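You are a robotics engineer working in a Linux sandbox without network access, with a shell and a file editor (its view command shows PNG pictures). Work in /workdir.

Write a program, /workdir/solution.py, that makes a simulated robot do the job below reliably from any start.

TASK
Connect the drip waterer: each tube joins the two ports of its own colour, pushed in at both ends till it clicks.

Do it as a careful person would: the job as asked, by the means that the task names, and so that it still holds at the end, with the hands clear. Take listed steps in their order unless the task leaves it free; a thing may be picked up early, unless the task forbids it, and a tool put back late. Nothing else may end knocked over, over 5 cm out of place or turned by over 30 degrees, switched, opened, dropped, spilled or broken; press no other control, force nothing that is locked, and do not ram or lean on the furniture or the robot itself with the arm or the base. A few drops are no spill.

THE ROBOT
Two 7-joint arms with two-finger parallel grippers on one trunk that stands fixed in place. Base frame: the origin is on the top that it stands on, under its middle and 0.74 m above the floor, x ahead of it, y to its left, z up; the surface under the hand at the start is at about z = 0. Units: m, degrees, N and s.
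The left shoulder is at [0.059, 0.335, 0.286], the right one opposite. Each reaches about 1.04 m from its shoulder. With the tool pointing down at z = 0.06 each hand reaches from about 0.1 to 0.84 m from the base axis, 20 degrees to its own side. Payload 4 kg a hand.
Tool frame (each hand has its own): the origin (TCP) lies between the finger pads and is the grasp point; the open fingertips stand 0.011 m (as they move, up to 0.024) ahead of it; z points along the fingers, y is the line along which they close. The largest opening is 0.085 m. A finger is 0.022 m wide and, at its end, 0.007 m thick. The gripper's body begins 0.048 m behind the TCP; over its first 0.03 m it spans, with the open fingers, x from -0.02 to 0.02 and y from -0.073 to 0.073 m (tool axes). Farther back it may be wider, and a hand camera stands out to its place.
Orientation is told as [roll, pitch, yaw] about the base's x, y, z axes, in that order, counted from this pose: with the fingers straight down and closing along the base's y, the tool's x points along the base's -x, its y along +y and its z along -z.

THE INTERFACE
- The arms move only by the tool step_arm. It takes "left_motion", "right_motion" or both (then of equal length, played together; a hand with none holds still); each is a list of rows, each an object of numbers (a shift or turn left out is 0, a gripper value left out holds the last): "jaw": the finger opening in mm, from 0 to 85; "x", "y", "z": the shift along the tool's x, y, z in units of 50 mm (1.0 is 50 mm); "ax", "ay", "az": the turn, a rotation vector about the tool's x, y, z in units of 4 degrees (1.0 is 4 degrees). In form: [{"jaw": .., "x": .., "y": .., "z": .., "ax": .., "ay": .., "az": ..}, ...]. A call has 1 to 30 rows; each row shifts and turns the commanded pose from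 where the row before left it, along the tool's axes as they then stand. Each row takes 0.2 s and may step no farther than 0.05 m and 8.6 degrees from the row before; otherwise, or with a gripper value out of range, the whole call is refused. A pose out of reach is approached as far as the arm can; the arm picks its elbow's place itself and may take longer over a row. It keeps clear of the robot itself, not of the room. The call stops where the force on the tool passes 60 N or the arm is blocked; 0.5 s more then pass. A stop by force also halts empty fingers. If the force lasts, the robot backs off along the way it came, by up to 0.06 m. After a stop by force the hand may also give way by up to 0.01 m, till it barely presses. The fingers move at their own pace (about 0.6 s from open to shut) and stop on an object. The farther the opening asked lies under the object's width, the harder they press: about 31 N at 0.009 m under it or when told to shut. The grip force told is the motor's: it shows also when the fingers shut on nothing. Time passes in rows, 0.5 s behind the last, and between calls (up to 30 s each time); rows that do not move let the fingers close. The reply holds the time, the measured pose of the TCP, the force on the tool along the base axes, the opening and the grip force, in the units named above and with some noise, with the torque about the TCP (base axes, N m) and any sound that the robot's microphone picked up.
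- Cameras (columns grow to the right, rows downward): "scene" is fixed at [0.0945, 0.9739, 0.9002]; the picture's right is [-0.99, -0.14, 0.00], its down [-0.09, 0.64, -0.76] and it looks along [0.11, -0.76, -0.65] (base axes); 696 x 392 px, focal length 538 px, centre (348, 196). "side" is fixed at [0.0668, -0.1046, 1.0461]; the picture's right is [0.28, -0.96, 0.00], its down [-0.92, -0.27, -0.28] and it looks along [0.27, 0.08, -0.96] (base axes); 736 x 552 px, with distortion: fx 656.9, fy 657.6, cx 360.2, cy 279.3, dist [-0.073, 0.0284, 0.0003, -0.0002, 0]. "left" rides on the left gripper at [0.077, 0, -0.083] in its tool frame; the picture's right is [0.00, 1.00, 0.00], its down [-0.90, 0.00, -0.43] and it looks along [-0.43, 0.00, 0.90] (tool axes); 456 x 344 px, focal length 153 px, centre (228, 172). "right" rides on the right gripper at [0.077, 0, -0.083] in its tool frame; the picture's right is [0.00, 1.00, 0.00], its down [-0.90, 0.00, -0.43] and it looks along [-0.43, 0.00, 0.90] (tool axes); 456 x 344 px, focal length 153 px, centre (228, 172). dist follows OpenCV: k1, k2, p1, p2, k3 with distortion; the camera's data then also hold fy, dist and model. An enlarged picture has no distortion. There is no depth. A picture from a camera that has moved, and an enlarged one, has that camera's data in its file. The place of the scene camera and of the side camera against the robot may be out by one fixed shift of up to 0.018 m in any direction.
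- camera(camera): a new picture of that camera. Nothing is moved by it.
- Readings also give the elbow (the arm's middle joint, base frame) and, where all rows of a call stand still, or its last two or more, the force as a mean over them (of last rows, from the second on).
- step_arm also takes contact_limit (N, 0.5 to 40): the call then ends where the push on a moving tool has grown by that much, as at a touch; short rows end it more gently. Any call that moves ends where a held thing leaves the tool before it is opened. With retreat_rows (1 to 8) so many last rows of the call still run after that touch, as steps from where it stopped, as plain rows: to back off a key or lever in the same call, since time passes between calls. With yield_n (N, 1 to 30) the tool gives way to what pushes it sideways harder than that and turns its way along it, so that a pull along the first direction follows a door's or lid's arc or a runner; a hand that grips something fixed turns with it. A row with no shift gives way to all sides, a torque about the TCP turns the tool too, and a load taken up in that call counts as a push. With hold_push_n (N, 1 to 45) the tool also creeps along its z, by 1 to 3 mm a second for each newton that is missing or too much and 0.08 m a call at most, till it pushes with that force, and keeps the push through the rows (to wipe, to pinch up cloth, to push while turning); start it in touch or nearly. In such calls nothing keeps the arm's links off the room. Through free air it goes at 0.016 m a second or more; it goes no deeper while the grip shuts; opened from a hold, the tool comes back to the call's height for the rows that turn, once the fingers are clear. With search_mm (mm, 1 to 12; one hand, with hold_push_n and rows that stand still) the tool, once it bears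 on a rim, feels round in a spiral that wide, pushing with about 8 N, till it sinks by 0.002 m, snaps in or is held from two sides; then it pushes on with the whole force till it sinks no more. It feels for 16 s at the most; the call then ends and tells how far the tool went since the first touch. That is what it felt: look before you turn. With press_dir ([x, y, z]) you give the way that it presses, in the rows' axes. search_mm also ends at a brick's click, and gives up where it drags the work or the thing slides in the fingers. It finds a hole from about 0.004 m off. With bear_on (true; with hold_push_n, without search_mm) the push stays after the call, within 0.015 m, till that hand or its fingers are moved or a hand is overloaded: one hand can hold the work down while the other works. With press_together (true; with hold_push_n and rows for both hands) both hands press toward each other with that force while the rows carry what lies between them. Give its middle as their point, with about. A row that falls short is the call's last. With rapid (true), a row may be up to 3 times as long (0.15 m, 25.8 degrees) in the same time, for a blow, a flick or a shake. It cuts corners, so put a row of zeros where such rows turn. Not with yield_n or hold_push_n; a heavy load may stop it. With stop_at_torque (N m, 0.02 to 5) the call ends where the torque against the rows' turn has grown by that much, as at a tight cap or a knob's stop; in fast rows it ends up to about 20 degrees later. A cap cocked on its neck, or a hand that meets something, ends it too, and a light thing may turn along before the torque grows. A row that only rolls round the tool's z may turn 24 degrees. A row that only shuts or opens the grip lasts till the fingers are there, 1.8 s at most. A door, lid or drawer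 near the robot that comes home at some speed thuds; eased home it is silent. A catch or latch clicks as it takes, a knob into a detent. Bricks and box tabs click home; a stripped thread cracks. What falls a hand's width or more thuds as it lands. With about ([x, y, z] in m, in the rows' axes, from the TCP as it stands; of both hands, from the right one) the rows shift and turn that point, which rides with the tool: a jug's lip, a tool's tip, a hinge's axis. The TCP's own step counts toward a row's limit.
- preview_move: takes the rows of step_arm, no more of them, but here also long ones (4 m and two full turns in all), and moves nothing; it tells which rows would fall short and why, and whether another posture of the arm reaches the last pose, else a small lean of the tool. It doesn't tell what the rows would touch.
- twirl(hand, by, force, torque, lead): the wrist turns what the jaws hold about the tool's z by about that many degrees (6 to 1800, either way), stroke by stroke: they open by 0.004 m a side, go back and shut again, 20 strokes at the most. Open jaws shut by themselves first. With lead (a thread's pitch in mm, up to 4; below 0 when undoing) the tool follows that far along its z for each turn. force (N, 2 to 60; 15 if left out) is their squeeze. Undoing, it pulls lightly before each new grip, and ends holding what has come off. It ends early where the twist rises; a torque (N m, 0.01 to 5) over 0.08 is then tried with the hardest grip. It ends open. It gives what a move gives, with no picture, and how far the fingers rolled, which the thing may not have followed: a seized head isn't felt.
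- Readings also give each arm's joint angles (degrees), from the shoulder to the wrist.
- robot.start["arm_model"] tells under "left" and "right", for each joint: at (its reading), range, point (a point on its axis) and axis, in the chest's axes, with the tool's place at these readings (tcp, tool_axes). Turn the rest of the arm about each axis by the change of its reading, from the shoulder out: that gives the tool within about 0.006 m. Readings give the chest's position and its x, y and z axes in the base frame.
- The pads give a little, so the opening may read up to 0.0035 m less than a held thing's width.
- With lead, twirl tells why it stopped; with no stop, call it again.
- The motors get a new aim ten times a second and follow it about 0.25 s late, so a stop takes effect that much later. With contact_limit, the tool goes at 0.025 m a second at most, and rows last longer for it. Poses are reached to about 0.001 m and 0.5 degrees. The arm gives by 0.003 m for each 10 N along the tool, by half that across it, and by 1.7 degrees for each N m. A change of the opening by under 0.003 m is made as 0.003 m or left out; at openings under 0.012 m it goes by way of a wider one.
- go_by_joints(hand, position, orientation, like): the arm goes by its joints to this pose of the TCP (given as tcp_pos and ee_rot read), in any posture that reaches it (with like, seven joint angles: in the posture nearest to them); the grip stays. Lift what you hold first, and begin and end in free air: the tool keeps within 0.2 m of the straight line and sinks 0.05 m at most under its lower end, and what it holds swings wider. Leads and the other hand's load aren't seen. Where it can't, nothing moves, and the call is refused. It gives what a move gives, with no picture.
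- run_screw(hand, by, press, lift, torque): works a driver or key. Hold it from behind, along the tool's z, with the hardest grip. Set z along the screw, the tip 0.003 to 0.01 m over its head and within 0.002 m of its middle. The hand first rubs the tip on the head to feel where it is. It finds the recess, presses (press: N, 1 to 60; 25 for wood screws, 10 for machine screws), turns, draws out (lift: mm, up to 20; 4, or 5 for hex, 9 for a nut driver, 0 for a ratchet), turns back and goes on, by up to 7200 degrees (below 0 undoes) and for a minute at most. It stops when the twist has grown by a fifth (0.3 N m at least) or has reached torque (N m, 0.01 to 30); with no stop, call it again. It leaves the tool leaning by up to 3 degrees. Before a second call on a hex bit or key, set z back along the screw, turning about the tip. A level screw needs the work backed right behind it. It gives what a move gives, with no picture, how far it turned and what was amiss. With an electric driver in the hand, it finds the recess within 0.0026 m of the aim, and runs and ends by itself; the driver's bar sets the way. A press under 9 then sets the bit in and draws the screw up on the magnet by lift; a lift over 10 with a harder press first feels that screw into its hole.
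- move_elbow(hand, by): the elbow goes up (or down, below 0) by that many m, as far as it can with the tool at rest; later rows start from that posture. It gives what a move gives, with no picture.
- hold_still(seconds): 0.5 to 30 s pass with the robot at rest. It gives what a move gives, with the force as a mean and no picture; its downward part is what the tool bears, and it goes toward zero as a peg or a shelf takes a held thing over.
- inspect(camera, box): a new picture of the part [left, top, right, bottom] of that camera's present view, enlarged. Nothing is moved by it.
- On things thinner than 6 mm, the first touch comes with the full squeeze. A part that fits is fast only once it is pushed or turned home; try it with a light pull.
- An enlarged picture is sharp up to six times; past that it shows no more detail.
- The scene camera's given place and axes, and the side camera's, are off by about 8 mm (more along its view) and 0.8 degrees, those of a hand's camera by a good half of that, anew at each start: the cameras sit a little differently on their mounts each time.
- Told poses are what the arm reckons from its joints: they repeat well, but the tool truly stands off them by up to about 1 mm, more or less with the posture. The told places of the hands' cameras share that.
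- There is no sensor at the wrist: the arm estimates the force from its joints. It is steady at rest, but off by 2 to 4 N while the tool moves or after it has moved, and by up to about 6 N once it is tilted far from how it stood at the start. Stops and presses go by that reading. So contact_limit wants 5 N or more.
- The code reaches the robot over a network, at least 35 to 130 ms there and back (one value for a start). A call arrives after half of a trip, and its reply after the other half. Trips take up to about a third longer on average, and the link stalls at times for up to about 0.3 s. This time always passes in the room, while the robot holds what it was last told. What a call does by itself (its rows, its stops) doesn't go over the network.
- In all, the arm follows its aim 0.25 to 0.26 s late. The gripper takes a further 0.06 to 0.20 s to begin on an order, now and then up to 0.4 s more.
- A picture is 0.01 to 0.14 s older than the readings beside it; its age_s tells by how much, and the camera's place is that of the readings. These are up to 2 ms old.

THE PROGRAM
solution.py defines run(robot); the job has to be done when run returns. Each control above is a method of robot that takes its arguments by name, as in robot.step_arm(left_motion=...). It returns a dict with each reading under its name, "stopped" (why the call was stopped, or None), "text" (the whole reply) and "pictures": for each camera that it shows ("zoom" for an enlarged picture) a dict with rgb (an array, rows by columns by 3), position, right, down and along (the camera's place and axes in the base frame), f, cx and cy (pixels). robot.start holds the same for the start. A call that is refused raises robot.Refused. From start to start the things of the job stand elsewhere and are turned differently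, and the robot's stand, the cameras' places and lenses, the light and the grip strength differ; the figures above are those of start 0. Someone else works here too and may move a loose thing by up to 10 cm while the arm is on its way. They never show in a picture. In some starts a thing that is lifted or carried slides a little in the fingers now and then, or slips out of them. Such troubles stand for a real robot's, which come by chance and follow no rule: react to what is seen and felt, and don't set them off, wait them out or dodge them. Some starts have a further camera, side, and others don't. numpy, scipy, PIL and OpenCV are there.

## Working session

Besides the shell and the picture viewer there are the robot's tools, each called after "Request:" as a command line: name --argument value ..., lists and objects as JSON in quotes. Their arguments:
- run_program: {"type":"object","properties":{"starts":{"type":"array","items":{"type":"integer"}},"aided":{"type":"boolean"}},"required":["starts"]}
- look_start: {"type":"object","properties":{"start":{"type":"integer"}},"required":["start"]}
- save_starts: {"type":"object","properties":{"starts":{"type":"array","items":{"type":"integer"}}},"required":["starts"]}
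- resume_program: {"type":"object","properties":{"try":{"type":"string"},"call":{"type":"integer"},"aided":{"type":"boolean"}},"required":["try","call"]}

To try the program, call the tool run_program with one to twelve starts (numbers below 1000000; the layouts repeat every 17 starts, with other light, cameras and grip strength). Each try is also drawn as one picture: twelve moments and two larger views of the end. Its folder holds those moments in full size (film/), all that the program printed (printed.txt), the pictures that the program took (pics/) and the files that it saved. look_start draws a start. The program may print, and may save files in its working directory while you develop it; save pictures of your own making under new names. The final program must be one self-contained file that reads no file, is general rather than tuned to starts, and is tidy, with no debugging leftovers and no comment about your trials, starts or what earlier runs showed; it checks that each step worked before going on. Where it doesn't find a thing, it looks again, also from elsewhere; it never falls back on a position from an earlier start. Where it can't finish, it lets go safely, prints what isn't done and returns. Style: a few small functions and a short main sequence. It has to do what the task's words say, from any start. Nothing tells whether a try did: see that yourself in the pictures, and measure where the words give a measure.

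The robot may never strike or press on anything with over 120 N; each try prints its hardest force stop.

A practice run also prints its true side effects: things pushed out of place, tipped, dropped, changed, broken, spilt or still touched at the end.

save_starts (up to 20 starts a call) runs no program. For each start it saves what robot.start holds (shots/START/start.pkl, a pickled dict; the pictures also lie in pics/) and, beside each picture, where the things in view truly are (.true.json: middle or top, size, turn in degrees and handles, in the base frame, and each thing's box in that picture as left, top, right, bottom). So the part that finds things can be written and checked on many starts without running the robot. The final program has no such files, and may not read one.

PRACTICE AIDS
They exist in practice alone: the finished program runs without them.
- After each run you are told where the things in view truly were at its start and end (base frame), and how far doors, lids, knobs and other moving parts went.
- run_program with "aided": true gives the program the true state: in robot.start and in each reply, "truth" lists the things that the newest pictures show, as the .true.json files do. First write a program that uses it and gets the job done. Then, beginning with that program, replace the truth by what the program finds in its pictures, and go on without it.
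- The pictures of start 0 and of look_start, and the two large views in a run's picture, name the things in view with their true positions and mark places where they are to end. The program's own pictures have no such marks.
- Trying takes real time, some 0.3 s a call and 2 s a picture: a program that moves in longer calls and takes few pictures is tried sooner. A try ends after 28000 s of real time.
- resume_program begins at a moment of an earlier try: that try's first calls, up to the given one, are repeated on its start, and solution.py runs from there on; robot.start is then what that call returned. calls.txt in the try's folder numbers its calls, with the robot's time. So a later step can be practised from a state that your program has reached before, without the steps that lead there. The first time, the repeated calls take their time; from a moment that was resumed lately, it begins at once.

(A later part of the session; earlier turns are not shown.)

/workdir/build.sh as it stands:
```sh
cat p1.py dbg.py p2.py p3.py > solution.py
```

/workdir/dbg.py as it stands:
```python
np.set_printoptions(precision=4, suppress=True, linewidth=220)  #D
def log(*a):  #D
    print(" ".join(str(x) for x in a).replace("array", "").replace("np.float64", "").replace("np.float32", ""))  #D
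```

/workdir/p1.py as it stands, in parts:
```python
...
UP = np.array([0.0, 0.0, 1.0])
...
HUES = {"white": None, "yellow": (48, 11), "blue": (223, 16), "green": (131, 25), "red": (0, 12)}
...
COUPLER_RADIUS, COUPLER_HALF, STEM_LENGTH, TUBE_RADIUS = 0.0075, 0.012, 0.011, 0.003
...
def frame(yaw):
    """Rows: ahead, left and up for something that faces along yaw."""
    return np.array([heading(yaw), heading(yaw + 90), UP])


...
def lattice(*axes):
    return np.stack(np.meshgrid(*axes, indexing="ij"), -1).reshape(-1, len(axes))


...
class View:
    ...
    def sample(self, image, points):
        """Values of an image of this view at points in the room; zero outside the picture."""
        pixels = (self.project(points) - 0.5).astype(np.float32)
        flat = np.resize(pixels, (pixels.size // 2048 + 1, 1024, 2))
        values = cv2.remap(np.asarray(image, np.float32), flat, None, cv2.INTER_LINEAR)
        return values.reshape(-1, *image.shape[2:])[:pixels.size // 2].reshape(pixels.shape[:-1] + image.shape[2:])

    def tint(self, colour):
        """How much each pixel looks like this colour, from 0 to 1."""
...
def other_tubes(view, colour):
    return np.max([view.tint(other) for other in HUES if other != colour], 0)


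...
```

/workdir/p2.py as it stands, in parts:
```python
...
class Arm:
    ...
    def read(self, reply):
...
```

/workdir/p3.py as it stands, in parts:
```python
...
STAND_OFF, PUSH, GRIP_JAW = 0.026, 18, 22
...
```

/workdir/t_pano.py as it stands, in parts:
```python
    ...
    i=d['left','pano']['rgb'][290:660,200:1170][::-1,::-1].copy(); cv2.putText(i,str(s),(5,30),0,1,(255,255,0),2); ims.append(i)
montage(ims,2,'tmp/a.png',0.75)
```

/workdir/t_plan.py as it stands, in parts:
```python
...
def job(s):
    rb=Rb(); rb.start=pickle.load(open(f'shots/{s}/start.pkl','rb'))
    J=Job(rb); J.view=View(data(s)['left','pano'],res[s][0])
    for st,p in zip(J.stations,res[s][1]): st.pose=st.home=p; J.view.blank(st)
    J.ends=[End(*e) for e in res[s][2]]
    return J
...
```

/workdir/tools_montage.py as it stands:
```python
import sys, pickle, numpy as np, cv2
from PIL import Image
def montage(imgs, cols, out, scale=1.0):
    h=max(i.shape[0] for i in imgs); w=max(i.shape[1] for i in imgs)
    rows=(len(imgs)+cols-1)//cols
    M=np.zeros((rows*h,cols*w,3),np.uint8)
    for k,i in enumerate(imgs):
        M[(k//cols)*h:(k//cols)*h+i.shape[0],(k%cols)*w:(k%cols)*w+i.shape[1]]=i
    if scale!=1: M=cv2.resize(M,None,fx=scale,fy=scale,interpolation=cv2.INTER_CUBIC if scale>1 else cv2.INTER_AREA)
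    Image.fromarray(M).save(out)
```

```bash
cd /workdir && sh build.sh && cat > t_crowd.py <<'EOF'
from t_plan import *
tiles=[]
for s in range(17):
    J=job(s)
    for e in J.ends:
        reach=np.arange(COUPLER_RADIUS+0.002, GRIP_JAW/2000+0.0085,0.001)
        prints=lattice(np.arange(-0.014,0.0141,0.001),np.r_[-reach,reach],[0])@frame(e.yaw)
        c={o:int((J.view.sample(J.view.tint(o),e.centre*[1,1,0]+0.004*UP+prints)>0.5).sum()) for o in HUES if o!=e.colour}
        c={k:v for k,v in c.items() if v>5}
        if c:
            print(s,e.colour,e.centre[:2],c)
            g=lattice(np.arange(0.04,-0.04,-0.0005),np.arange(0.04,-0.04,-0.0005),[0.004])@frame(e.yaw)+e.centre*[1,1,0]
            t=J.view.sample(J.view.rgb,g).reshape(160,160,3).astype(np.uint8).copy()
            w=J.view.sample(other_tubes(J.view,e.colour),g).reshape(160,160)
            cv2.putText(t,f"{s}{e.colour[0]}",(2,14),0,0.5,(255,255,0),1)
            tiles.append(np.vstack([t,np.dstack([(w*255).astype(np.uint8)]*3)]))
tiles=tiles[:24]
while len(tiles)%8: tiles.append(tiles[0]*0)
cv2.imwrite('tmp/a.png',np.vstack([np.hstack(tiles[i:i+8]) for i in range(0,len(tiles),8)])[...,::-1])
EOF
python t_crowd.py | head -50
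```

```text
0 blue [0.2849 0.2381] {'white': 15}
0 green [ 0.3737 -0.4044] {'yellow': 15}
0 green [ 0.3233 -0.0427] {'yellow': 16}
1 blue [0.2861 0.3239] {'white': 15}
1 green [ 0.2762 -0.2997] {'yellow': 11}
1 green [0.3353 0.0608] {'yellow': 27}
2 green [0.4297 0.1358] {'yellow': 8, 'blue': 170}
2 green [ 0.4564 -0.2292] {'yellow': 17}
3 yellow [ 0.2978 -0.0555] {'blue': 162}
3 blue [ 0.2872 -0.1732] {'white': 42}
3 blue [0.2862 0.3226] {'white': 40}
3 green [ 0.3372 -0.3363] {'yellow': 13}
3 green [0.3188 0.0281] {'yellow': 9}
4 blue [0.3286 0.3168] {'white': 45}
4 green [ 0.3912 -0.3972] {'yellow': 9}
4 green [ 0.3054 -0.0429] {'yellow': 14}
5 blue [0.3171 0.1523] {'white': 28}
5 green [ 0.4098 -0.3746] {'yellow': 41}
5 green [ 0.4274 -0.0089] {'yellow': 22}
6 blue [ 0.2573 -0.1351] {'white': 26}
6 green [ 0.3277 -0.376 ] {'yellow': 35}
6 green [ 0.3374 -0.0118] {'yellow': 26}
7 blue [ 0.3091 -0.0924] {'white': 32}
7 blue [0.4236 0.3908] {'white': 53}
7 green [0.419  0.1039] {'yellow': 11}
7 green [ 0.4338 -0.2622] {'yellow': 12}
8 white [ 0.4318 -0.0503] {'yellow': 158}
8 yellow [ 0.4087 -0.04  ] {'white': 86}
8 blue [0.2629 0.1812] {'red': 105}
8 green [ 0.4453 -0.3161] {'yellow': 25}
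9 blue [ 0.2634 -0.1476] {'white': 25}
9 blue [0.2915 0.3475] {'white': 10}
9 green [ 0.3651 -0.3924] {'yellow': 34}
10 yellow [ 0.3639 -0.0915] {'green': 32}
10 blue [ 0.2944 -0.2036] {'white': 33}
10 blue [0.2906 0.2929] {'white': 31}
10 green [ 0.3174 -0.2856] {'yellow': 21}
10 green [0.4291 0.0628] {'yellow': 31}
11 white [0.3742 0.1004] {'blue': 202}
11 blue [ 0.4148 -0.2335] {'green': 109}
11 blue [0.3274 0.2559] {'white': 31}
11 green [ 0.4507 -0.4183] {'yellow': 16}
11 green [ 0.4092 -0.0551] {'yellow': 20}
12 yellow [ 0.2772 -0.0508] {'red': 49}
12 blue [0.2866 0.2118] {'white': 12}
12 green [0.338  0.1088] {'yellow': 8}
12 green [ 0.4169 -0.2496] {'yellow': 28}
13 white [0.3714 0.0254] {'blue': 239}
13 blue [ 0.3145 -0.2368] {'white': 48}
13 blue [0.3469 0.256 ] {'white': 38}
```

View /workdir/tmp/a.png

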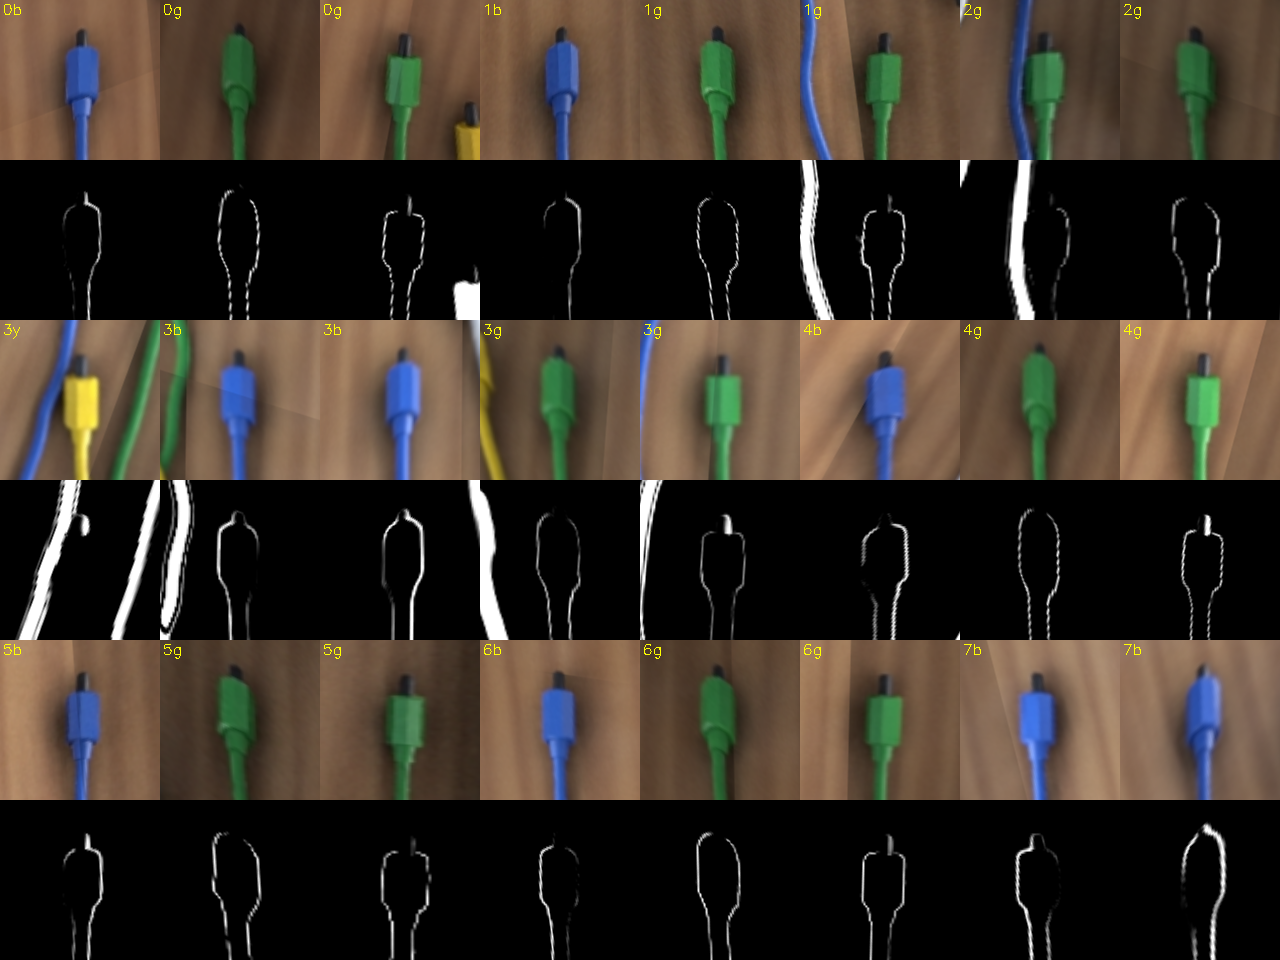

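```bash
cd /workdir && python - <<'EOF'
s=open('p1.py').read()
s=s.replace('''    return np.max([view.tint(other) for other in HUES if other != colour], 0)
''','''    """Where tubes of other colours lie in a picture, without the fringes that blur makes."""
    return cv2.morphologyEx(np.max([view.tint(other) for other in HUES if other != colour], 0), cv2.MORPH_OPEN, np.ones((3, 3)))
''')
open('p1.py','w').write(s)
EOF
sh build.sh && python t_crowd.py >/dev/null; python t_plan.py
```

```text
0 wL 28/0/8 | wR 16/0/0 | yL 16/0/0 | yR 16/8/-16 | bL 28/0/24 | bR 28/0/0 | gL 16/0/0 | gR 16/-15/-24 | rL 16/15/16 | rR 28/-8/0 9.4
1 wL 28/0/8 | wR 22/0/0 | yL 22/0/0 | yR 16/0/-8 | bL 16/15/0 | bR 16/0/0 | gL 16/0/0 | gR 16/-8/-24 | rL 16/15/16 | rR 28/-15/0 8.8
2 wL 28/0/16 | wR 16/0/0 | yL 16/0/0 | yR PORT | bL 16/-8/8 | bR 16/0/0 | gL crowd | gR 16/15/-16 | rL 16/8/24 | rR 16/0/0 6.2
3 wL 28/0/0 | wR 16/0/0 | yL crowd | yR 22/0/-8 | bL 28/8/-24 | bR 16/0/0 | gL 16/0/0 | gR 16/0/-16 | rL 28/15/8 | rR 28/0/0 7.3
4 wL reach | wR 16/0/16 | yL 16/-8/0 | yR 16/8/-16 | bL 16/0/0 | bR 28/15/0 | gL 16/0/0 | gR 16/-8/-24 | rL 16/15/24 | rR 28/-8/0 9.4
5 wL reach | wR 10/15/8 | yL 16/0/0 | yR 28/0/-8 | bL 10/0/24 | bR 22/-15/0 | gL 16/-15/0 | gR 16/15/-16 | rL 10/15/16 | rR 28/-15/0 8.5
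6 wL reach | wR 10/0/8 | yL 16/-15/0 | yR reach | bL PORT | bR 16/0/0 | gL 16/0/0 | gR 16/0/-24 | rL 16/15/16 | rR 28/-15/0 8.3
7 wL 28/0/16 | wR 16/0/16 | yL 16/0/0 | yR PORT | bL PORT | bR 16/0/0 | gL 28/-15/0 | gR 22/0/16 | rL reach | rR 28/0/0 5.6
8 wL 28/0/8 | wR crowd | yL crowd | yR 22/0/-8 | bL crowd | bR 22/-15/0 | gL 16/0/0 | gR 22/0/-24 | rL 22/15/8 | rR 16/0/0 5.2
9 wL 28/0/0 | wR 16/0/0 | yL 10/-15/0 | yR reach | bL 16/15/-8 | bR 16/0/0 | gL 16/0/0 | gR 22/-8/-24 | rL 28/0/24 | rR 28/-15/0 7.0
10 wL 28/0/24 | wR 22/0/0 | yL crowd | yR 28/0/-8 | bL 22/8/8 | bR 16/0/0 | gL 16/-8/0 | gR 16/0/-24 | rL 16/15/24 | rR 16/0/0 7.8
11 wL 28/0/0 | wR crowd | yL 10/-15/0 | yR 10/15/-8 | bL 16/0/16 | bR crowd | gL 16/-8/0 | gR 16/0/-16 | rL reach | rR 28/0/0 6.2
12 wL 28/0/24 | wR 16/15/8 | yL crowd | yR 22/0/-16 | bL 16/0/0 | bR 28/-15/0 | gL 16/0/0 | gR 16/0/-24 | rL 16/15/24 | rR 16/0/0 6.4
13 wL 28/-8/8 | wR crowd | yL 28/-8/0 | yR 22/0/-24 | bL 10/0/-8 | bR 16/0/0 | gL 16/0/0 | gR 16/-15/-24 | rL 16/15/16 | rR 22/0/0 6.2
14 wL 28/-15/8 | wR reach | yL 16/-8/0 | yR 22/0/-24 | bL PORT | bR 16/8/0 | gL 16/0/0 | gR crowd | rL 22/0/24 | rR 28/-15/0 6.5
15 wL 28/0/8 | wR 22/0/0 | yL 16/0/-8 | yR 16/8/-8 | bL PORT | bR 22/-15/0 | gL 22/-15/0 | gR 22/-8/-24 | rL 16/15/16 | rR 16/0/0 7.1
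16 wL 28/0/24 | wR 16/0/16 | yL reach | yR PORT | bL PORT | bR 28/-8/0 | gL 16/0/0 | gR 28/0/-8 | rL 10/15/8 | rR 28/0/0 5.1
(array([-16.6529,  13.1038, -30.1386,  66.8868,  23.0672,  82.7089, 139.1587]), np.float64(0.1700568564764146)) (array([  2.6382,   7.2042, -34.3189,  87.9528,  11.4594,  76.5802, 141.8594]), np.float64(0.27857847803065694)) (array([ 50.313 ,  37.0749, -19.3761,  43.5343,  22.5411,  95.3036, 117.7519]), np.float64(0.022777638015123496))
(array([-13.0828,  12.5306, -24.9003,  67.0307,  21.3371,  82.2363, 140.3082]), np.float64(0.21266079587436465)) (array([ 51.9168,  36.6434, -15.0007,  43.6708,  19.6965,  94.7964, 119.0313]), np.float64(0.00011520431233869033)) (array([  1.6439,   7.3169, -35.5075,  87.9451,  11.6772,  76.6026, 141.6529]), np.float64(0.2672636504668422))
```

Request:
run_program --starts '[0,1,10]'

```text
start 0: the program crashed; ended at 607 s after 455 calls; force stops 0; side effects: none; picture: runs/009_start0/film.png
truly, at the start (base frame, m): red tube middle [0.183, 0.018, 0.003]; red coupler middle [0.209, 0.297, 0.007], turned -7.0 degrees; red coupler middle [0.157, -0.26, 0.007], turned -8.0 degrees; blue tube middle [0.265, -0.01, 0.003]; blue coupler middle [0.286, 0.239, 0.007], turned -7.0 degrees; blue coupler middle [0.244, -0.258, 0.007], turned -7.0 degrees; green tube middle [0.349, -0.223, 0.004]; green coupler middle [0.324, -0.04, 0.007], turned 6.0 degrees; green coupler middle [0.375, -0.406, 0.007], turned 6.0 degrees; yellow tube middle [0.407, -0.216, 0.004]; yellow coupler middle [0.365, -0.068, 0.007], turned 15.0 degrees; yellow coupler middle [0.449, -0.365, 0.007], turned 15.0 degrees; white tube middle [0.346, 0.233, 0.004]; white coupler middle [0.293, 0.368, 0.007], turned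 20.0 degrees; white coupler middle [0.398, 0.099, 0.007], turned 20.0 degrees; black velvet planter middle [0.537, 0.32, 0.077], turned -78.0 degrees
truly, at the end (base frame, m): red tube middle [0.29, 0.136, 0.009]; red coupler middle [0.454, 0.343, 0.036], turned -86.0 degrees; red coupler middle [0.184, -0.121, 0.007], turned -26.0 degrees; blue tube middle [0.357, 0.115, 0.016]; blue coupler middle [0.471, 0.265, 0.036], turned -76.0 degrees; blue coupler middle [0.469, -0.015, 0.036], turned -160.0 degrees; green tube middle [0.403, -0.222, 0.025]; green coupler middle [0.469, -0.095, 0.036], turned -57.0 degrees; green coupler middle [0.491, -0.331, 0.036], turned -77.0 degrees; yellow tube middle [0.399, -0.196, 0.023]; yellow coupler middle [0.469, -0.135, 0.036], turned -69.0 degrees; yellow coupler middle [0.475, -0.253, 0.036], turned -79.0 degrees; white tube middle [0.41, 0.09, 0.029]; white coupler middle [0.496, 0.151, 0.036], turned -92.0 degrees; white coupler middle [0.469, 0.025, 0.036], turned -140.0 degrees
-0.1 -0.   0. ] [ 0.4999  0.2002 -0.2   ]
   pull [-0.1 -0.   0. ] [ 2.1     0.0009 -0.7   ]
   pull [-0.1 -0.  -0.1] [ 3.7002 -0.3985 -1.    ]
connect red [0.2085 0.2962] to left planter left [84. 16. 15.] [12. 16. 16.]
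   close [-0.3938 -0.7599] 0.2 0.97
   down [ 0.4582 -0.1283  0.1284] [1.1 0.3 3. ]
   grip 0.0156 [1.  0.3 3. ]
   route 2 0.02
   socket [0.   0.   0.25] 0.78 0.67
   ready [-13.0354  -0.6265  -0.7033] [-0.6  0.4  1.3] [ -3.6  35.9 -28.7 129.1  75.7  39.5  81. ]
     > stopped in row 3 (left hand): it sank and bears again, or is held from two sides; the commanded pose is now the measured one snap [0.4474 0.3352 0.0592] [-1.4  0.5  0. ] 589.6
   pushed [ 2.2317  0.8455 -0.1033] [-1.4  0.5  0. ] snap ['time: 589.6', 'the left tool went since the first touch: [0.0092, 0.0025, 0.0004]']
   pull [-0.0977  0.0214 -0.1   ] [ 2.9581  0.8885 -0.2   ]
   pull [-0.0977  0.0214 -0.1   ] [ 3.0772  0.9648 -0.3   ]
   pull [-0.1954  0.0427 -0.1   ] [ 4.9425  1.0686 -0.9   ]
   pull [-0.5098  0.0091 -0.1   ] [ 7.2626  1.3801 -1.6   ]
Traceback (most recent call last):
  File "solution.py", line 796, in run
    job.survey()
    ~~~~~~~~~~^^
  File "solution.py", line 584, in survey
    pose, colours = locate(view, station)
                    ~~~~~~^^^^^^^^^^^^^^^
  File "solution.py", line 217, in locate
    rings = [(colour, score, centre) for colour in station.ports for score, centre in spot_rings(view, colour)
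                                                                                      ~~~~~~~~~~^^^^^^^^^^^^^^
  File "solution.py", line 172, in spot_rings
    paint = np.median(rgb[:, :, 1:3], (1, 2), keepdims=True) + 1
            ~~~~~~~~~^^^^^^^^^^^^^^^^^^^^^^^^^^^^^^^^^^^^^^^
ValueError: cannot reshape array of size 0 into shape (0,3,newaxis)

start 1: the program crashed; ended at 588 s after 408 calls; force stops 0; side effects: none; picture: runs/009_start1/film.png
truly, at the start (base frame, m): red tube middle [0.222, -0.002, 0.003]; red coupler middle [0.22, 0.277, 0.007], turned -2.0 degrees; red coupler middle [0.224, -0.282, 0.007], turned -2.0 degrees; blue tube middle [0.314, 0.079, 0.005]; blue coupler middle [0.286, 0.325, 0.007], turned -9.0 degrees; blue coupler middle [0.412, -0.14, 0.008], turned 134.0 degrees; green tube middle [0.305, -0.12, 0.004]; green coupler middle [0.336, 0.062, 0.007], turned -7.0 degrees; green coupler middle [0.275, -0.302, 0.007], turned -9.0 degrees; yellow tube middle [0.359, -0.189, 0.004]; yellow coupler middle [0.369, -0.035, 0.007], turned -17.0 degrees; yellow coupler middle [0.348, -0.343, 0.007], turned -7.0 degrees; white tube middle [0.368, 0.257, 0.004]; white coupler middle [0.357, 0.401, 0.007], turned 3.0 degrees; white coupler middle [0.378, 0.113, 0.007], turned 3.0 degrees; silver dragon planter middle [0.499, -0.298, 0.077], turned -107.0 degrees
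truly, at the end (base frame, m): red tube middle [0.222, -0.002, 0.003]; red coupler middle [0.22, 0.277, 0.007], turned -2.0 degrees; red coupler middle [0.224, -0.282, 0.007], turned -2.0 degrees; blue tube middle [0.387, 0.068, 0.013]; blue coupler middle [0.477, 0.271, 0.036], turned -160.0 degrees; blue coupler middle [0.394, -0.175, 0.01], turned 82.0 degrees; green tube middle [0.305, -0.12, 0.004]; green coupler middle [0.334, 0.062, 0.007], turned -11.0 degrees; green coupler middle [0.275, -0.302, 0.007], turned -10.0 degrees; yellow tube middle [0.376, -0.178, 0.019]; yellow coupler middle [0.469, -0.135, 0.036], turned -75.0 degrees; yellow coupler middle [0.438, -0.237, 0.036], turned -112.0 degrees; white tube middle [0.394, 0.077, 0.028]; white coupler middle [0.467, 0.144, 0.036], turned -83.0 degrees; white coupler middle [0.469, 0.025, 0.036], turned 91.0 degrees; black velvet planter middle [0.543, 0.326, 0.077], turned -78.0 degrees
 [-4.5985  0.5141 -3.8   ]
   pull [-0.3     0.0009  0.    ] [-4.4985  0.5137 -3.7   ]
   route 2 0.02
Setback: no click
connect blue [ 0.396  -0.1745] to pump right [-88.  16.   8.] [ 0. 16.  0.]
   close [-1.3397 -0.4967] 8.4 0.85
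   down [-0.0556 -0.2669  0.2466] [ 1.2  1.3 -2.2]
   grip 0.0151 [ 1.3  1.2 -1.7]
   route 2 0.02
   socket [0. 0. 0.] 0.79 0.67
   ready [-12.8905  -0.0129   0.5951] [ 0.3 -0.9 -1. ] [ 25.8  42.9 -30.7 106.4  57.5  38.7  85.4]
     > stopped in row 3 (right hand): it sank and bears again, or is held from two sides; the commanded pose is now the measured one None [ 0.4565 -0.0127  0.065 ] [-1.1  0.3 -0.3] 557.1
   pushed [-3.0851  1.7571  6.5951] [-1.1  0.3 -0.3] None ['time: 557.1', 'the right tool went since the first touch: [0.0044, 0.0011, 0.0059]']
   pull [0. 0. 0.] [-0.9988  0.4031 -0.2   ]
   pull [-0.1     0.0003 -0.1   ] [ 0.4    -0.0012  0.2   ]
   pull [-0.8     0.0024 -0.1   ] [ 0.7994 -0.2024  0.    ]
   pull [-1.8009 -0.2945 -0.8   ] [ 0.7012  0.3979 -2.3   ]
   route 2 0.02
Setback: no click
Traceback (most recent call last):
  File "solution.py", line 796, in run
    job.survey()
    ~~~~~~~~~~^^
  File "solution.py", line 584, in survey
    pose, colours = locate(view, station)
                    ~~~~~~^^^^^^^^^^^^^^^
  File "solution.py", line 217, in locate
    rings = [(colour, score, centre) for colour in station.ports for score, centre in spot_rings(view, colour)
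                                                                                      ~~~~~~~~~~^^^^^^^^^^^^^^
  File "solution.py", line 172, in spot_rings
    paint = np.median(rgb[:, :, 1:3], (1, 2), keepdims=True) + 1
            ~~~~~~~~~^^^^^^^^^^^^^^^^^^^^^^^^^^^^^^^^^^^^^^^
ValueError: cannot reshape array of size 0 into shape (0,3,newaxis)

start 10: the program crashed; ended at 462 s after 351 calls; force stops 0; side effects: none; picture: runs/009_start10/film.png
truly, at the start (base frame, m): red tube middle [0.254, 0.12, 0.003]; red coupler middle [0.245, 0.399, 0.007], turned 0.0 degrees; red coupler middle [0.263, -0.16, 0.007], turned 0.0 degrees; blue tube middle [0.293, 0.045, 0.003]; blue coupler middle [0.29, 0.295, 0.007], turned -1.0 degrees; blue coupler middle [0.295, -0.204, 0.007], turned -2.0 degrees; green tube middle [0.374, -0.111, 0.004]; green coupler middle [0.43, 0.065, 0.007], turned -19.0 degrees; green coupler middle [0.318, -0.287, 0.007], turned -20.0 degrees; yellow tube middle [0.386, -0.242, 0.004]; yellow coupler middle [0.364, -0.089, 0.008], turned 97.0 degrees; yellow coupler middle [0.407, -0.395, 0.007], turned 6.0 degrees; white tube middle [0.364, 0.156, 0.004]; white coupler middle [0.348, 0.299, 0.007], turned 5.0 degrees; white coupler middle [0.378, 0.012, 0.007], turned 5.0 degrees; water canister middle [0.596, 0.13, 0.083], turned -103.0 degrees
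truly, at the end (base frame, m): red tube middle [0.254, 0.12, 0.003]; red coupler middle [0.245, 0.399, 0.007], turned 0.0 degrees; red coupler middle [0.263, -0.16, 0.007], turned 0.0 degrees; blue tube middle [0.363, 0.129, 0.016]; blue coupler middle [0.475, 0.281, 0.036], turned -79.0 degrees; blue coupler middle [0.469, -0.015, 0.036], turned -151.0 degrees; green tube middle [0.37, -0.111, 0.004]; green coupler middle [0.43, 0.064, 0.007], turned -29.0 degrees; green coupler middle [0.318, -0.288, 0.007], turned -26.0 degrees; yellow tube middle [0.393, -0.213, 0.015]; yellow coupler middle [0.361, -0.093, 0.008], turned 77.0 degrees; yellow coupler middle [0.511, -0.231, 0.036], turned -92.0 degrees; white tube middle [0.401, 0.093, 0.029]; white coupler middle [0.474, 0.157, 0.036], turned -100.0 degrees; white coupler middle [0.469, 0.025, 0.036], turned -144.0 degrees; water canister middle [0.596, 0.13, 0.083], turned -103.0 degrees
.2   ] [ 3.5989 -0.1326 -1.4   ]
   no plan for yellow [ 0.36   -0.0947] 80 pump
connect blue [ 0.2944 -0.1394] to pump right [-95.  22.   0.] [ 0. 22.  0.]
   close [0.376  1.0489] 0.5 0.93
   down [-0.0726  0.4261 -0.2731] [1.4 0.  0.1]
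   grip 0.0148 [1.4 0.1 0.2]
   route 2 0.02
   socket [ 0.   0.  -0.5] 0.73 0.94
   ready [-13.1364   0.1274  -0.1002] [-0.1 -1.   0.6] [ 29.2  42.6 -30.1 112.   73.2  38.3  67.1]
     > stopped in row 3 (right hand): it sank and bears again, or is held from two sides; the commanded pose is now the measured one snap [ 0.4574 -0.0144  0.0567] [0.3 0.1 0.7] 441.2
   pushed [ 2.2635 -0.0835  1.0998] [0.3 0.1 0.7] snap ['time: 441.2', 'the right tool went since the first touch: [0.0084, 0.0001, 0.0011]']
   pull [ 0.   0.  -0.1] [3.8004 0.4973 0.1   ]
   pull [ 0.   0.  -0.1] [3.8003 0.3973 0.    ]
   pull [-0.1     0.0001 -0.1   ] [ 5.7006  0.796  -0.4   ]
   pull [-0.2     0.0001 -0.1   ] [ 7.3009  1.2948 -0.9   ]
   couplers green [(([ 0.3187, -0.2855]), -110, (0.75)), (([0.4292, 0.0634]), 72, (0.71))]
Traceback (most recent call last):
  File "solution.py", line 796, in run
    job.survey()
    ~~~~~~~~~~^^
  File "solution.py", line 584, in survey
    pose, colours = locate(view, station)
                    ~~~~~~^^^^^^^^^^^^^^^
  File "solution.py", line 217, in locate
    rings = [(colour, score, centre) for colour in station.ports for score, centre in spot_rings(view, colour)
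                                                                                      ~~~~~~~~~~^^^^^^^^^^^^^^
  File "solution.py", line 172, in spot_rings
    paint = np.median(rgb[:, :, 1:3], (1, 2), keepdims=True) + 1
            ~~~~~~~~~^^^^^^^^^^^^^^^^^^^^^^^^^^^^^^^^^^^^^^^
ValueError: cannot reshape array of size 0 into shape (0,3,newaxis)
```

```bash
cd /workdir && for s in 0 1; do echo == $s; grep -v -e "^  File" -e "^    [a-z~^]" runs/009_start$s/printed.txt | sed -e 's/stopped in row 3 (.* hand)://; s/; the commanded pose is now the measured one//' | cut -c1-170 | grep -v "pull\|route\|     > " | head -90; done
```

```text
== 0
   mount [-0.0018  0.0005 -0.0036 -0.0066 -0.002  -0.0044  0.4791 -0.0549 -0.0769] 25 0.00018672217044679744
   canister at [ 0.5059  0.1493 -7.717 ]
   left planter at [ 0.4725  0.3061 12.3372]
   right planter at [ 0.4927 -0.2902 11.9338]
connect white [0.2934 0.3672] to canister left [111.  28.   0.] [-8. 28.  8.]
   close [-0.8479 -0.5504] 0.0 0.97
   down [ 0.2369 -0.5916 -0.0549] [ 0.6 -0.6  3.7]
   grip 0.0148 [ 0.2 -0.3  3.3]
   socket [-0.   -0.25  0.25] 0.92 1.0
   ready [-12.8787   0.3675  -0.6594] [-0.7 -0.1  0.3] [ 10.2  42.4 -37.5 128.6 102.2  44.2  59. ]
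   pushed [1.3756 0.1799 0.6406] [-0.8  1.7  1.4] snap ['time: 83.7', 'the left tool went since the first touch: [0.0084, -0.0011, 0.0007]']
connect white [ 0.3732 -0.0165] to pump right [-65.  16.   0.] [-0. 16.  0.]
   mount [ 0.0007 -0.0008 -0.0091 -0.0043  0.0049 -0.0023  0.4796 -0.0546 -0.0235] 25 0.0003041535770637921
   close [-0.5866  1.3157] 0.9 0.98
   down [0.0486 0.2094 0.0977] [ 1.6  0.6 -1.1]
   grip 0.0148 [ 1.4  0.4 -1. ]
   socket [-0.   0.  -0.5] 0.9 1.0
   ready [-13.0305   0.1656   0.1137] [-0.4  1.3 -1.2] [ 34.4  44.  -23.8 101.1  50.8  38.3  88.1]
   pushed [ 0.4698 -0.0163  1.0137] [-0.1  0.9 -0.3] snap ['time: 183.5', 'the right tool went since the first touch: [0.0081, 0.0001, 0.001]']
connect yellow [ 0.4492 -0.3634] to right planter right [-75.  16.   8.] [ 12.  16. -16.]
   close [-1.2523  1.1703] 0.4 0.98
   down [0.2476 0.4164 0.0466] [ 2.   2.3 -0.8]
   grip 0.0152 [ 2.   2.1 -0.6]
   socket [0.   0.   0.25] 0.82 1.0
   ready [-12.2766   0.7429  -0.0545] [ 0.3  1.  -0.8] [  0.3  38.4 -35.5 128.4  84.2  40.7  89.8]
   pushed [ 0.619  -0.1428  0.7455] [-0.8  1.6 -1.6] snap ['time: 237.5', 'the right tool went since the first touch: [0.0088, 0.0017, 0.0007]']
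connect yellow [ 0.3608 -0.0576] to pump left [74. 16.  0.] [-0. 16.  0.]
   close [-1.0207 -1.2375] -1.3 0.97
   down [0.2362 0.4173 0.3977] [0.2 0.2 1.7]
   grip 0.0148 [0.2 0.3 1.8]
   socket [ 0.   -0.5  -0.25] 0.81 0.7
   ready [-12.5823   0.1135  -0.425 ] [0.3 1.5 0.5] [ 48.4  50.5 -15.2  81.7  36.3  45.7  97.6]
   pushed [ 1.8178 -0.1806  1.375 ] [-2.1  1.7 -0.7] snap ['time: 299.5', 'the left tool went since the first touch: [0.0099, -0.0003, 0.0008]']
connect blue [0.2853 0.2374] to left planter left [85. 28.  0.] [12. 28. 24.]
   close [-0.5555  0.3138] 0.5 0.94
   down [-0.5125 -0.4123  0.4451] [ 1.2 -0.6  2.9]
   grip 0.0148 [ 1.1 -0.6  2.8]
   socket [ 0.   -0.25  0.  ] 0.88 1.0
   ready [-13.283   -0.1129   0.3635] [0.4 1.2 0.3] [ 29.7  40.4 -12.4 125.9  76.5  45.3  63.9]
   pushed [1.8254 0.1654 0.5635] [-1.4 -0.4 -1.3] snap ['time: 352.6', 'the left tool went since the first touch: [0.0082, 0.0019, 0.0006]']
connect blue [ 0.2572 -0.1553] to pump right [-103.   16.    0.] [-0. 16.  0.]
   close [0.5023 1.3982] -0.2 0.95
   down [-0.4333  0.183   0.2977] [0.9 0.6 0. ]
   grip 0.0148 [0.7 1.2 0.1]
   socket [ 0.    0.25 -0.25] 0.85 1.0
   ready [-12.3348  -0.2248   0.0848] [ 0.   0.4 -1.5] [ 27.1  42.6 -28.7 106.8  57.6  37.2  84.4]
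   pushed [-0.0345 -0.9198  1.0848] [-0.9  2.1 -2. ] snap ['time: 415.2', 'the right tool went since the first touch: [0.0094, 0.0, 0.0009]']
connect green [ 0.3747 -0.4039] to right planter right [-82.  16. -15.] [ 12.  16. -24.]
   close [-1.1842  0.8811] -0.8 0.92
   down [ 0.0435  0.6472 -0.1716] [ 0.  -0.7  1.4]
   grip 0.0156 [ 0.1 -0.7  1.5]
   socket [ 0.   -0.25  0.5 ] 0.75 1.0
   ready [-12.8632  -0.4912  -0.0433] [ 0.6  2.8 -0.3] [ -1.7  38.2 -28.2 130.5  92.   42.   90. ]
   pushed [ 1.0632 -0.3683  0.0567] [-0.2  2.1 -0.7] snap ['time: 470.3', 'the right tool went since the first touch: [0.0095, 0.0021, -0.0001]']
connect green [ 0.3257 -0.0739] to pump left [94. 16.  0.] [-0. 16.  0.]
   close [-0.6092  0.5906] -3.4 0.92
   down [ 0.4998  0.107  -0.0023] [-0.5  1.6  3.2]
   grip 0.0148 [-0.5  1.2  3.4]
   socket [-0.   -0.25 -0.5 ] 0.73 0.67
   ready [-12.6398   0.5315  -0.5736] [-0.1  1.4  0.9] [ 46.6  47.  -13.4  89.6  36.7  40.6  97.3]
   pushed [2.1603 0.2376 0.4264] [-3.1  0.7  0.1] snap ['time: 536.2', 'the left tool went since the first touch: [0.0081, 0.0, 0.0008]']
connect red [0.2085 0.2962] to left planter left [84. 16. 15.] [12. 16. 16.]
   close [-0.3938 -0.7599] 0.2 0.97
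   down [ 0.4582 -0.1283  0.1284] [1.1 0.3 3. ]
   grip 0.0156 [1.  0.3 3. ]
   socket [0.   0.   0.25] 0.78 0.67
   ready [-13.0354  -0.6265  -0.7033] [-0.6  0.4  1.3] [ -3.6  35.9 -28.7 129.1  75.7  39.5  81. ]
   pushed [ 2.2317  0.8455 -0.1033] [-1.4  0.5  0. ] snap ['time: 589.6', 'the left tool went since the first touch: [0.0092, 0.0025, 0.0004]']
Traceback (most recent call last):
ValueError: cannot reshape array of size 0 into shape (0,3,newaxis)
== 1
   mount [-0.0024  0.0011  0.0084  0.0032 -0.0053 -0.0045  0.4805 -0.0547  0.1434] 25 0.00019040075865371824
   canister at [0.4783 0.1446 2.8389]
   left planter at [ 0.4799  0.3134 11.8909]
   right planter at [  0.4384  -0.2784 -17.2325]
connect white [0.3579 0.4011] to canister left [95. 28.  0.] [ 3. 28.  8.]
   close [ 1.0923 -0.8425] -0.5 0.98
   down [-0.2242  0.2974 -0.0549] [-2.2  0.   0.2]
   grip 0.0149 [-2.1  0.   0.8]
   socket [ 0.   -0.75  0.25] 0.76 1.0
   ready [-12.7874  -0.8507  -0.1143] [-2.7 -0.3 -1. ] [ 24.9  39.6 -27.1 126.8  89.8  42.2  51.5]
   pushed [-0.3531 -0.466   1.0857] [-1.9  1.3  0.5] snap ['time: 80.8', 'the left tool went since the first touch: [0.0085, 0.0001, 0.0009]']
connect white [0.3744 0.0453] to pump right [-54.  22.   0.] [ 0. 22.  0.]
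   mount [ 0.0018 -0.0002 -0.0002 -0.0037 -0.0048 -0.0036  0.4799 -0.0545  0.1751] 25 0.0002480217745183466
   close [-0.2504 -0.7329] 1.4 0.93
   down [-0.0757 -0.5757 -0.0731] [ 2.3  1.3 -1.4]
   grip 0.0157 [ 2.1  1.3 -1. ]
   socket [0. 0. 0.] 0.9 1.0
   ready [-12.8839   0.2127  -0.0852] [ 1.2  0.3 -1.5] [ 36.   43.8 -25.2 105.4  65.   38.4  72.8]
   pushed [2.5175 0.7741 0.5148] [-1.2 -0.5 -1. ] snap ['time: 181.2', 'the right tool went since the first touch: [0.0074, 0.0001, 0.0006]']
connect yellow [ 0.3501 -0.342 ] to right planter right [-94.  16.   0.] [-17.  16.  -8.]
   close [-0.8146 -0.1676] 0.6 0.98
   down [ 0.1667 -0.2415  0.2977] [ 1.2  1.6 -1.3]
   grip 0.0149 [ 1.2  1.6 -1.4]
   socket [-0.  -0.5 -1. ] 0.75 0.67
   ready [-12.9304  -0.0357  -0.1786] [ 0.8  0.4 -1.4] [  8.2  35.9 -29.7 126.7  68.1  37.2  70.5]
   pushed [3.4868 0.0309 1.3214] [-0.4  0.6  0.2] snap ['time: 234.4', 'the right tool went since the first touch: [0.0112, -0.0034, 0.0012]']
   couplers green [(([ 0.2764, -0.3001]), -99, (0.81)), (([0.3335, 0.061 ]), 84, (0.8))]
connect yellow [ 0.3835 -0.0275] to pump left [61. 22.  0.] [ 0. 22.  0.]
   close [ 0.4315 -0.3982] 1.0 0.97
   down [ 0.3843 -0.1031 -0.1731] [-0.4  1.7  0.6]
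   grip 0.0149 [-0.2  1.9  1.2]
   socket [-0.   -0.5   0.25] 0.81 0.33
   ready [-13.5996  -0.1122  -0.4161] [-0.4  1.9 -0.2] [ 52.2  49.7 -13.5  86.   46.   43.2  85.7]
   pushed [ 0.6006 -0.0556  1.0839] [-4.  -0.8 -0.2] snap ['time: 295.4', 'the left tool went since the first touch: [0.0108, 0.0001, 0.001]']
   couplers blue [(([0.2984, 0.2541]), 102, (0.9)), (([ 0.4156, -0.2234]), -103, (0.79))]
connect blue [0.2984 0.2541] to left planter left [102.  22.   0.] [12. 22.  0.]
   close [1.315  0.0634] 0.8 0.96
   down [ 0.2192 -0.3303  0.5269] [-0.8  0.1  0.9]
   grip 0.0149 [-0.8  0.3  0.9]
   socket [ 0. -1.  0.] 0.76 0.41
   ready [-12.9682  -0.5148   0.6   ] [-1.9 -0.2 -0.2] [-14.4  39.7 -44.2 133.   97.8  37.6  57.5]
   pushed [1.3599 0.5559 1.3   ] [-2.3  1.4  1.7] snap ['time: 349.9', 'the left tool went since the first touch: [0.0086, 0.0022, 0.0017]']
connect blue [ 0.397  -0.1803] to pump right [-84.  10.   0.] [ 0. 10.  0.]
   close [-2.034  -0.9422] 6.8 0.88
   down [ 0.6795 -0.1095  0.9545] [ 0.6 -0.3 -0.9]
   grip 0.0149 [ 0.8 -0.1 -1. ]
   socket [ 0.   0.  -0.5] 0.79 0.0
Setback: the blue port is not where it was
connect blue [ 0.3951 -0.1746] to pump right [-85.  16.   0.] [ 0. 16.  0.]
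   close [-1.4803 -0.6944] 6.7 0.85
   down [ 0.6343 -0.2065  0.4977] [ 1.5  1.5 -1.1]
   grip 0.0149 [ 1.6  1.4 -1.1]
   socket [ 0.    0.25 -0.25] 0.79 0.55
   ready [-12.64     0.0126  -0.1117] [ 0.3  0.9 -0.7] [ 26.8  42.8 -29.3 107.   58.6  37.4  83.5]
   pushed [-4.0367  1.0863  4.0883] [-6.5  0.  -3.1] None ['time: 483.5', 'the right tool went since the first touch: [0.0024, 0.001, 0.0032]']
Setback: no click
connect blue [ 0.396  -0.1745] to pump right [-88.  16.   8.] [ 0. 16.  0.]
   close [-1.3397 -0.4967] 8.4 0.85
   down [-0.0556 -0.2669  0.2466] [ 1.2  1.3 -2.2]
   grip 0.0151 [ 1.3  1.2 -1.7]
   socket [0. 0. 0.] 0.79 0.67
   ready [-12.8905  -0.0129   0.5951] [ 0.3 -0.9 -1. ] [ 25.8  42.9 -30.7 106.4  57.5  38.7  85.4]
   pushed [-3.0851  1.7571  6.5951] [-1.1  0.3 -0.3] None ['time: 557.1', 'the right tool went since the first touch: [0.0044, 0.0011, 0.0059]']
Setback: no click
Traceback (most recent call last):
ValueError: cannot reshape array of size 0 into shape (0,3,newaxis)
```

View /workdir/runs/009_start0/film.png

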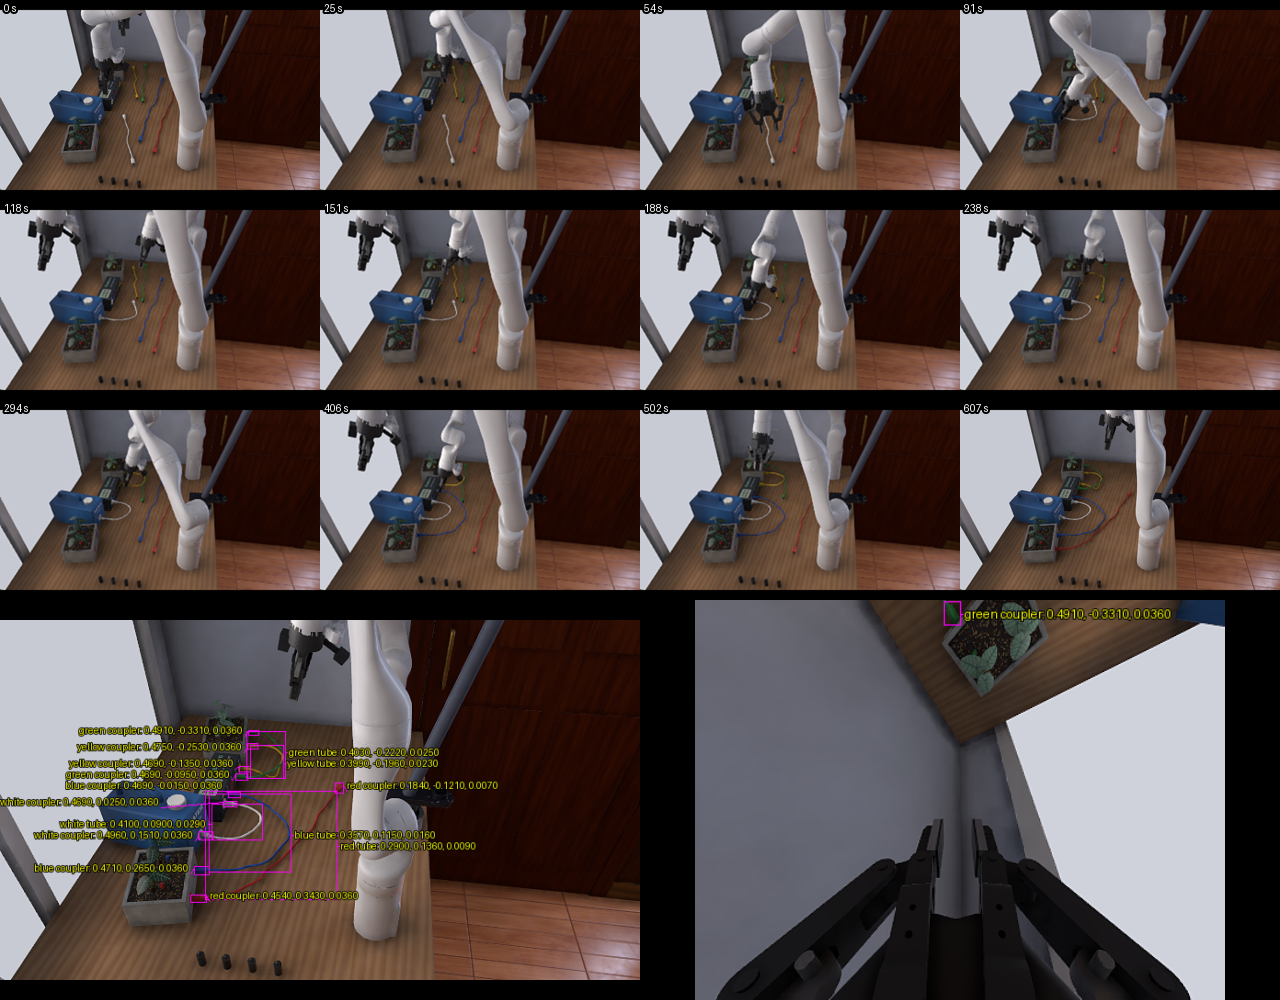

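```bash
cd /workdir && cat mont.py; ls runs/009_start1/pics | tail -60 | grep png | tr '\n' ' '; grep -n "inspect" runs/009_start1/calls.txt | tail -42 | cut -c1-110 | grep -v "\[0, 0, 152\|\[152, \|\[304, \|\[0, 114"
```

```text
import sys, glob
from tools_montage import *
d, cols, scale = sys.argv[1], int(sys.argv[2]), float(sys.argv[3])
L=[]
for n in sys.argv[4:]:
    f=[g for g in sorted(glob.glob(f'{d}/pics/{int(n):03d}_*.png'))][0]
    i=np.array(Image.open(f).convert('RGB')); cv2.putText(i,n,(5,20),0,0.6,(255,255,0),2); L.append(i)
montage(L,cols,'tmp/a.png',scale)
315_zoom.png 325_zoom.png 333_zoom.png 339_zoom.png 352_zoom.png 353_zoom.png 354_zoom.png 355_zoom.png 356_zoom.png 357_zoom.png 364_zoom.png 371_zoom.png 378_zoom.png 383_zoom.png 401_zoom.png 402_zoom.png 403_zoom.png 404_zoom.png 405_zoom.png 406_zoom.png 413_zoom.png 420_zoom.png 427_zoom.png 432_zoom.png 450_zoom.png 451_zoom.png 452_zoom.png 453_zoom.png 454_zoom.png 455_zoom.png 233:233 310.1 s inspect
234:234 310.2 s inspect
235:235 310.3 s inspect
242:242 323.2 s inspect
249:249 331.2 s inspect
255:255 343.4 s inspect
260:260 350.0 s inspect
272:272 367.1 s inspect
273:273 367.1 s inspect
274:274 367.2 s inspect
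275:275 367.5 s inspect
276:276 367.6 s inspect
277:277 367.7 s inspect
286:286 386.2 s inspect
293:293 395.0 s inspect
299:299 407.5 s inspect
311:311 431.1 s inspect
312:312 431.2 s inspect
313:313 431.3 s inspect
314:314 431.4 s inspect
315:315 431.5 s inspect
316:316 431.6 s inspect
322:322 443.1 s inspect
329:329 451.1 s inspect
335:335 463.2 s inspect
340:340 483.6 s inspect
357:357 512.7 s inspect
358:358 512.8 s inspect
359:359 512.9 s inspect
360:360 513.0 s inspect
361:361 513.1 s inspect
362:362 513.2 s inspect
368:368 525.7 s inspect
375:375 533.9 s inspect
381:381 546.6 s inspect
386:386 557.1 s inspect
403:403 588.0 s inspect
404:404 588.0 s inspect
405:405 588.1 s inspect
406:406 588.2 s inspect
407:407 588.3 s inspect
408:408 588.4 s inspect
```

```bash
cd /workdir && python mont.py runs/009_start1 4 0.7 325 333 339 284 364 371 378 383 413 420 427 432 2>&1 | tail -1; ls runs/009_start1/pics | grep png | tr '\n' ' ' | cut -c1-1500
```

```text
IndexError: list index out of range
000_left.png 000_right.png 000_scene.png 000_side.png 006_zoom.png 007_zoom.png 008_zoom.png 009_zoom.png 010_zoom.png 011_zoom.png 015_zoom.png 019_zoom.png 023_zoom.png 026_zoom.png 030_zoom.png 034_zoom.png 040_zoom.png 041_zoom.png 042_zoom.png 043_zoom.png 044_zoom.png 045_zoom.png 054_zoom.png 062_zoom.png 072_zoom.png 078_zoom.png 092_zoom.png 094_zoom.png 095_zoom.png 096_zoom.png 097_zoom.png 098_zoom.png 108_zoom.png 113_zoom.png 117_zoom.png 120_zoom.png 124_zoom.png 128_zoom.png 137_zoom.png 145_zoom.png 152_zoom.png 158_zoom.png 171_zoom.png 172_zoom.png 173_zoom.png 174_zoom.png 175_zoom.png 176_zoom.png 183_zoom.png 191_zoom.png 198_zoom.png 203_zoom.png 216_zoom.png 217_zoom.png 218_zoom.png 219_zoom.png 220_zoom.png 221_zoom.png 233_zoom.png 240_zoom.png 247_zoom.png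 252_zoom.png 265_zoom.png 266_zoom.png 267_zoom.png 268_zoom.png 269_zoom.png 270_zoom.png 278_zoom.png 285_zoom.png 292_zoom.png 297_zoom.png 310_zoom.png 311_zoom.png 312_zoom.png 313_zoom.png 314_zoom.png 315_zoom.png 325_zoom.png 333_zoom.png 339_zoom.png 352_zoom.png 353_zoom.png 354_zoom.png 355_zoom.png 356_zoom.png 357_zoom.png 364_zoom.png 371_zoom.png 378_zoom.png 383_zoom.png 401_zoom.png 402_zoom.png 403_zoom.png 404_zoom.png 405_zoom.png 406_zoom.png 413_zoom.png 420_zoom.png 427_zoom.png 432_zoom.png 450_zoom.png 451_zoom.png 452_zoom.png 453_zoom.png 454_zoom.png 455_zoom.png 
```

```bash
cd /workdir && python mont.py runs/009_start1 4 0.7 325 333 339 292 364 371 378 383 413 420 427 432 2>&1 | tail -1
```

```text
(no output)
```

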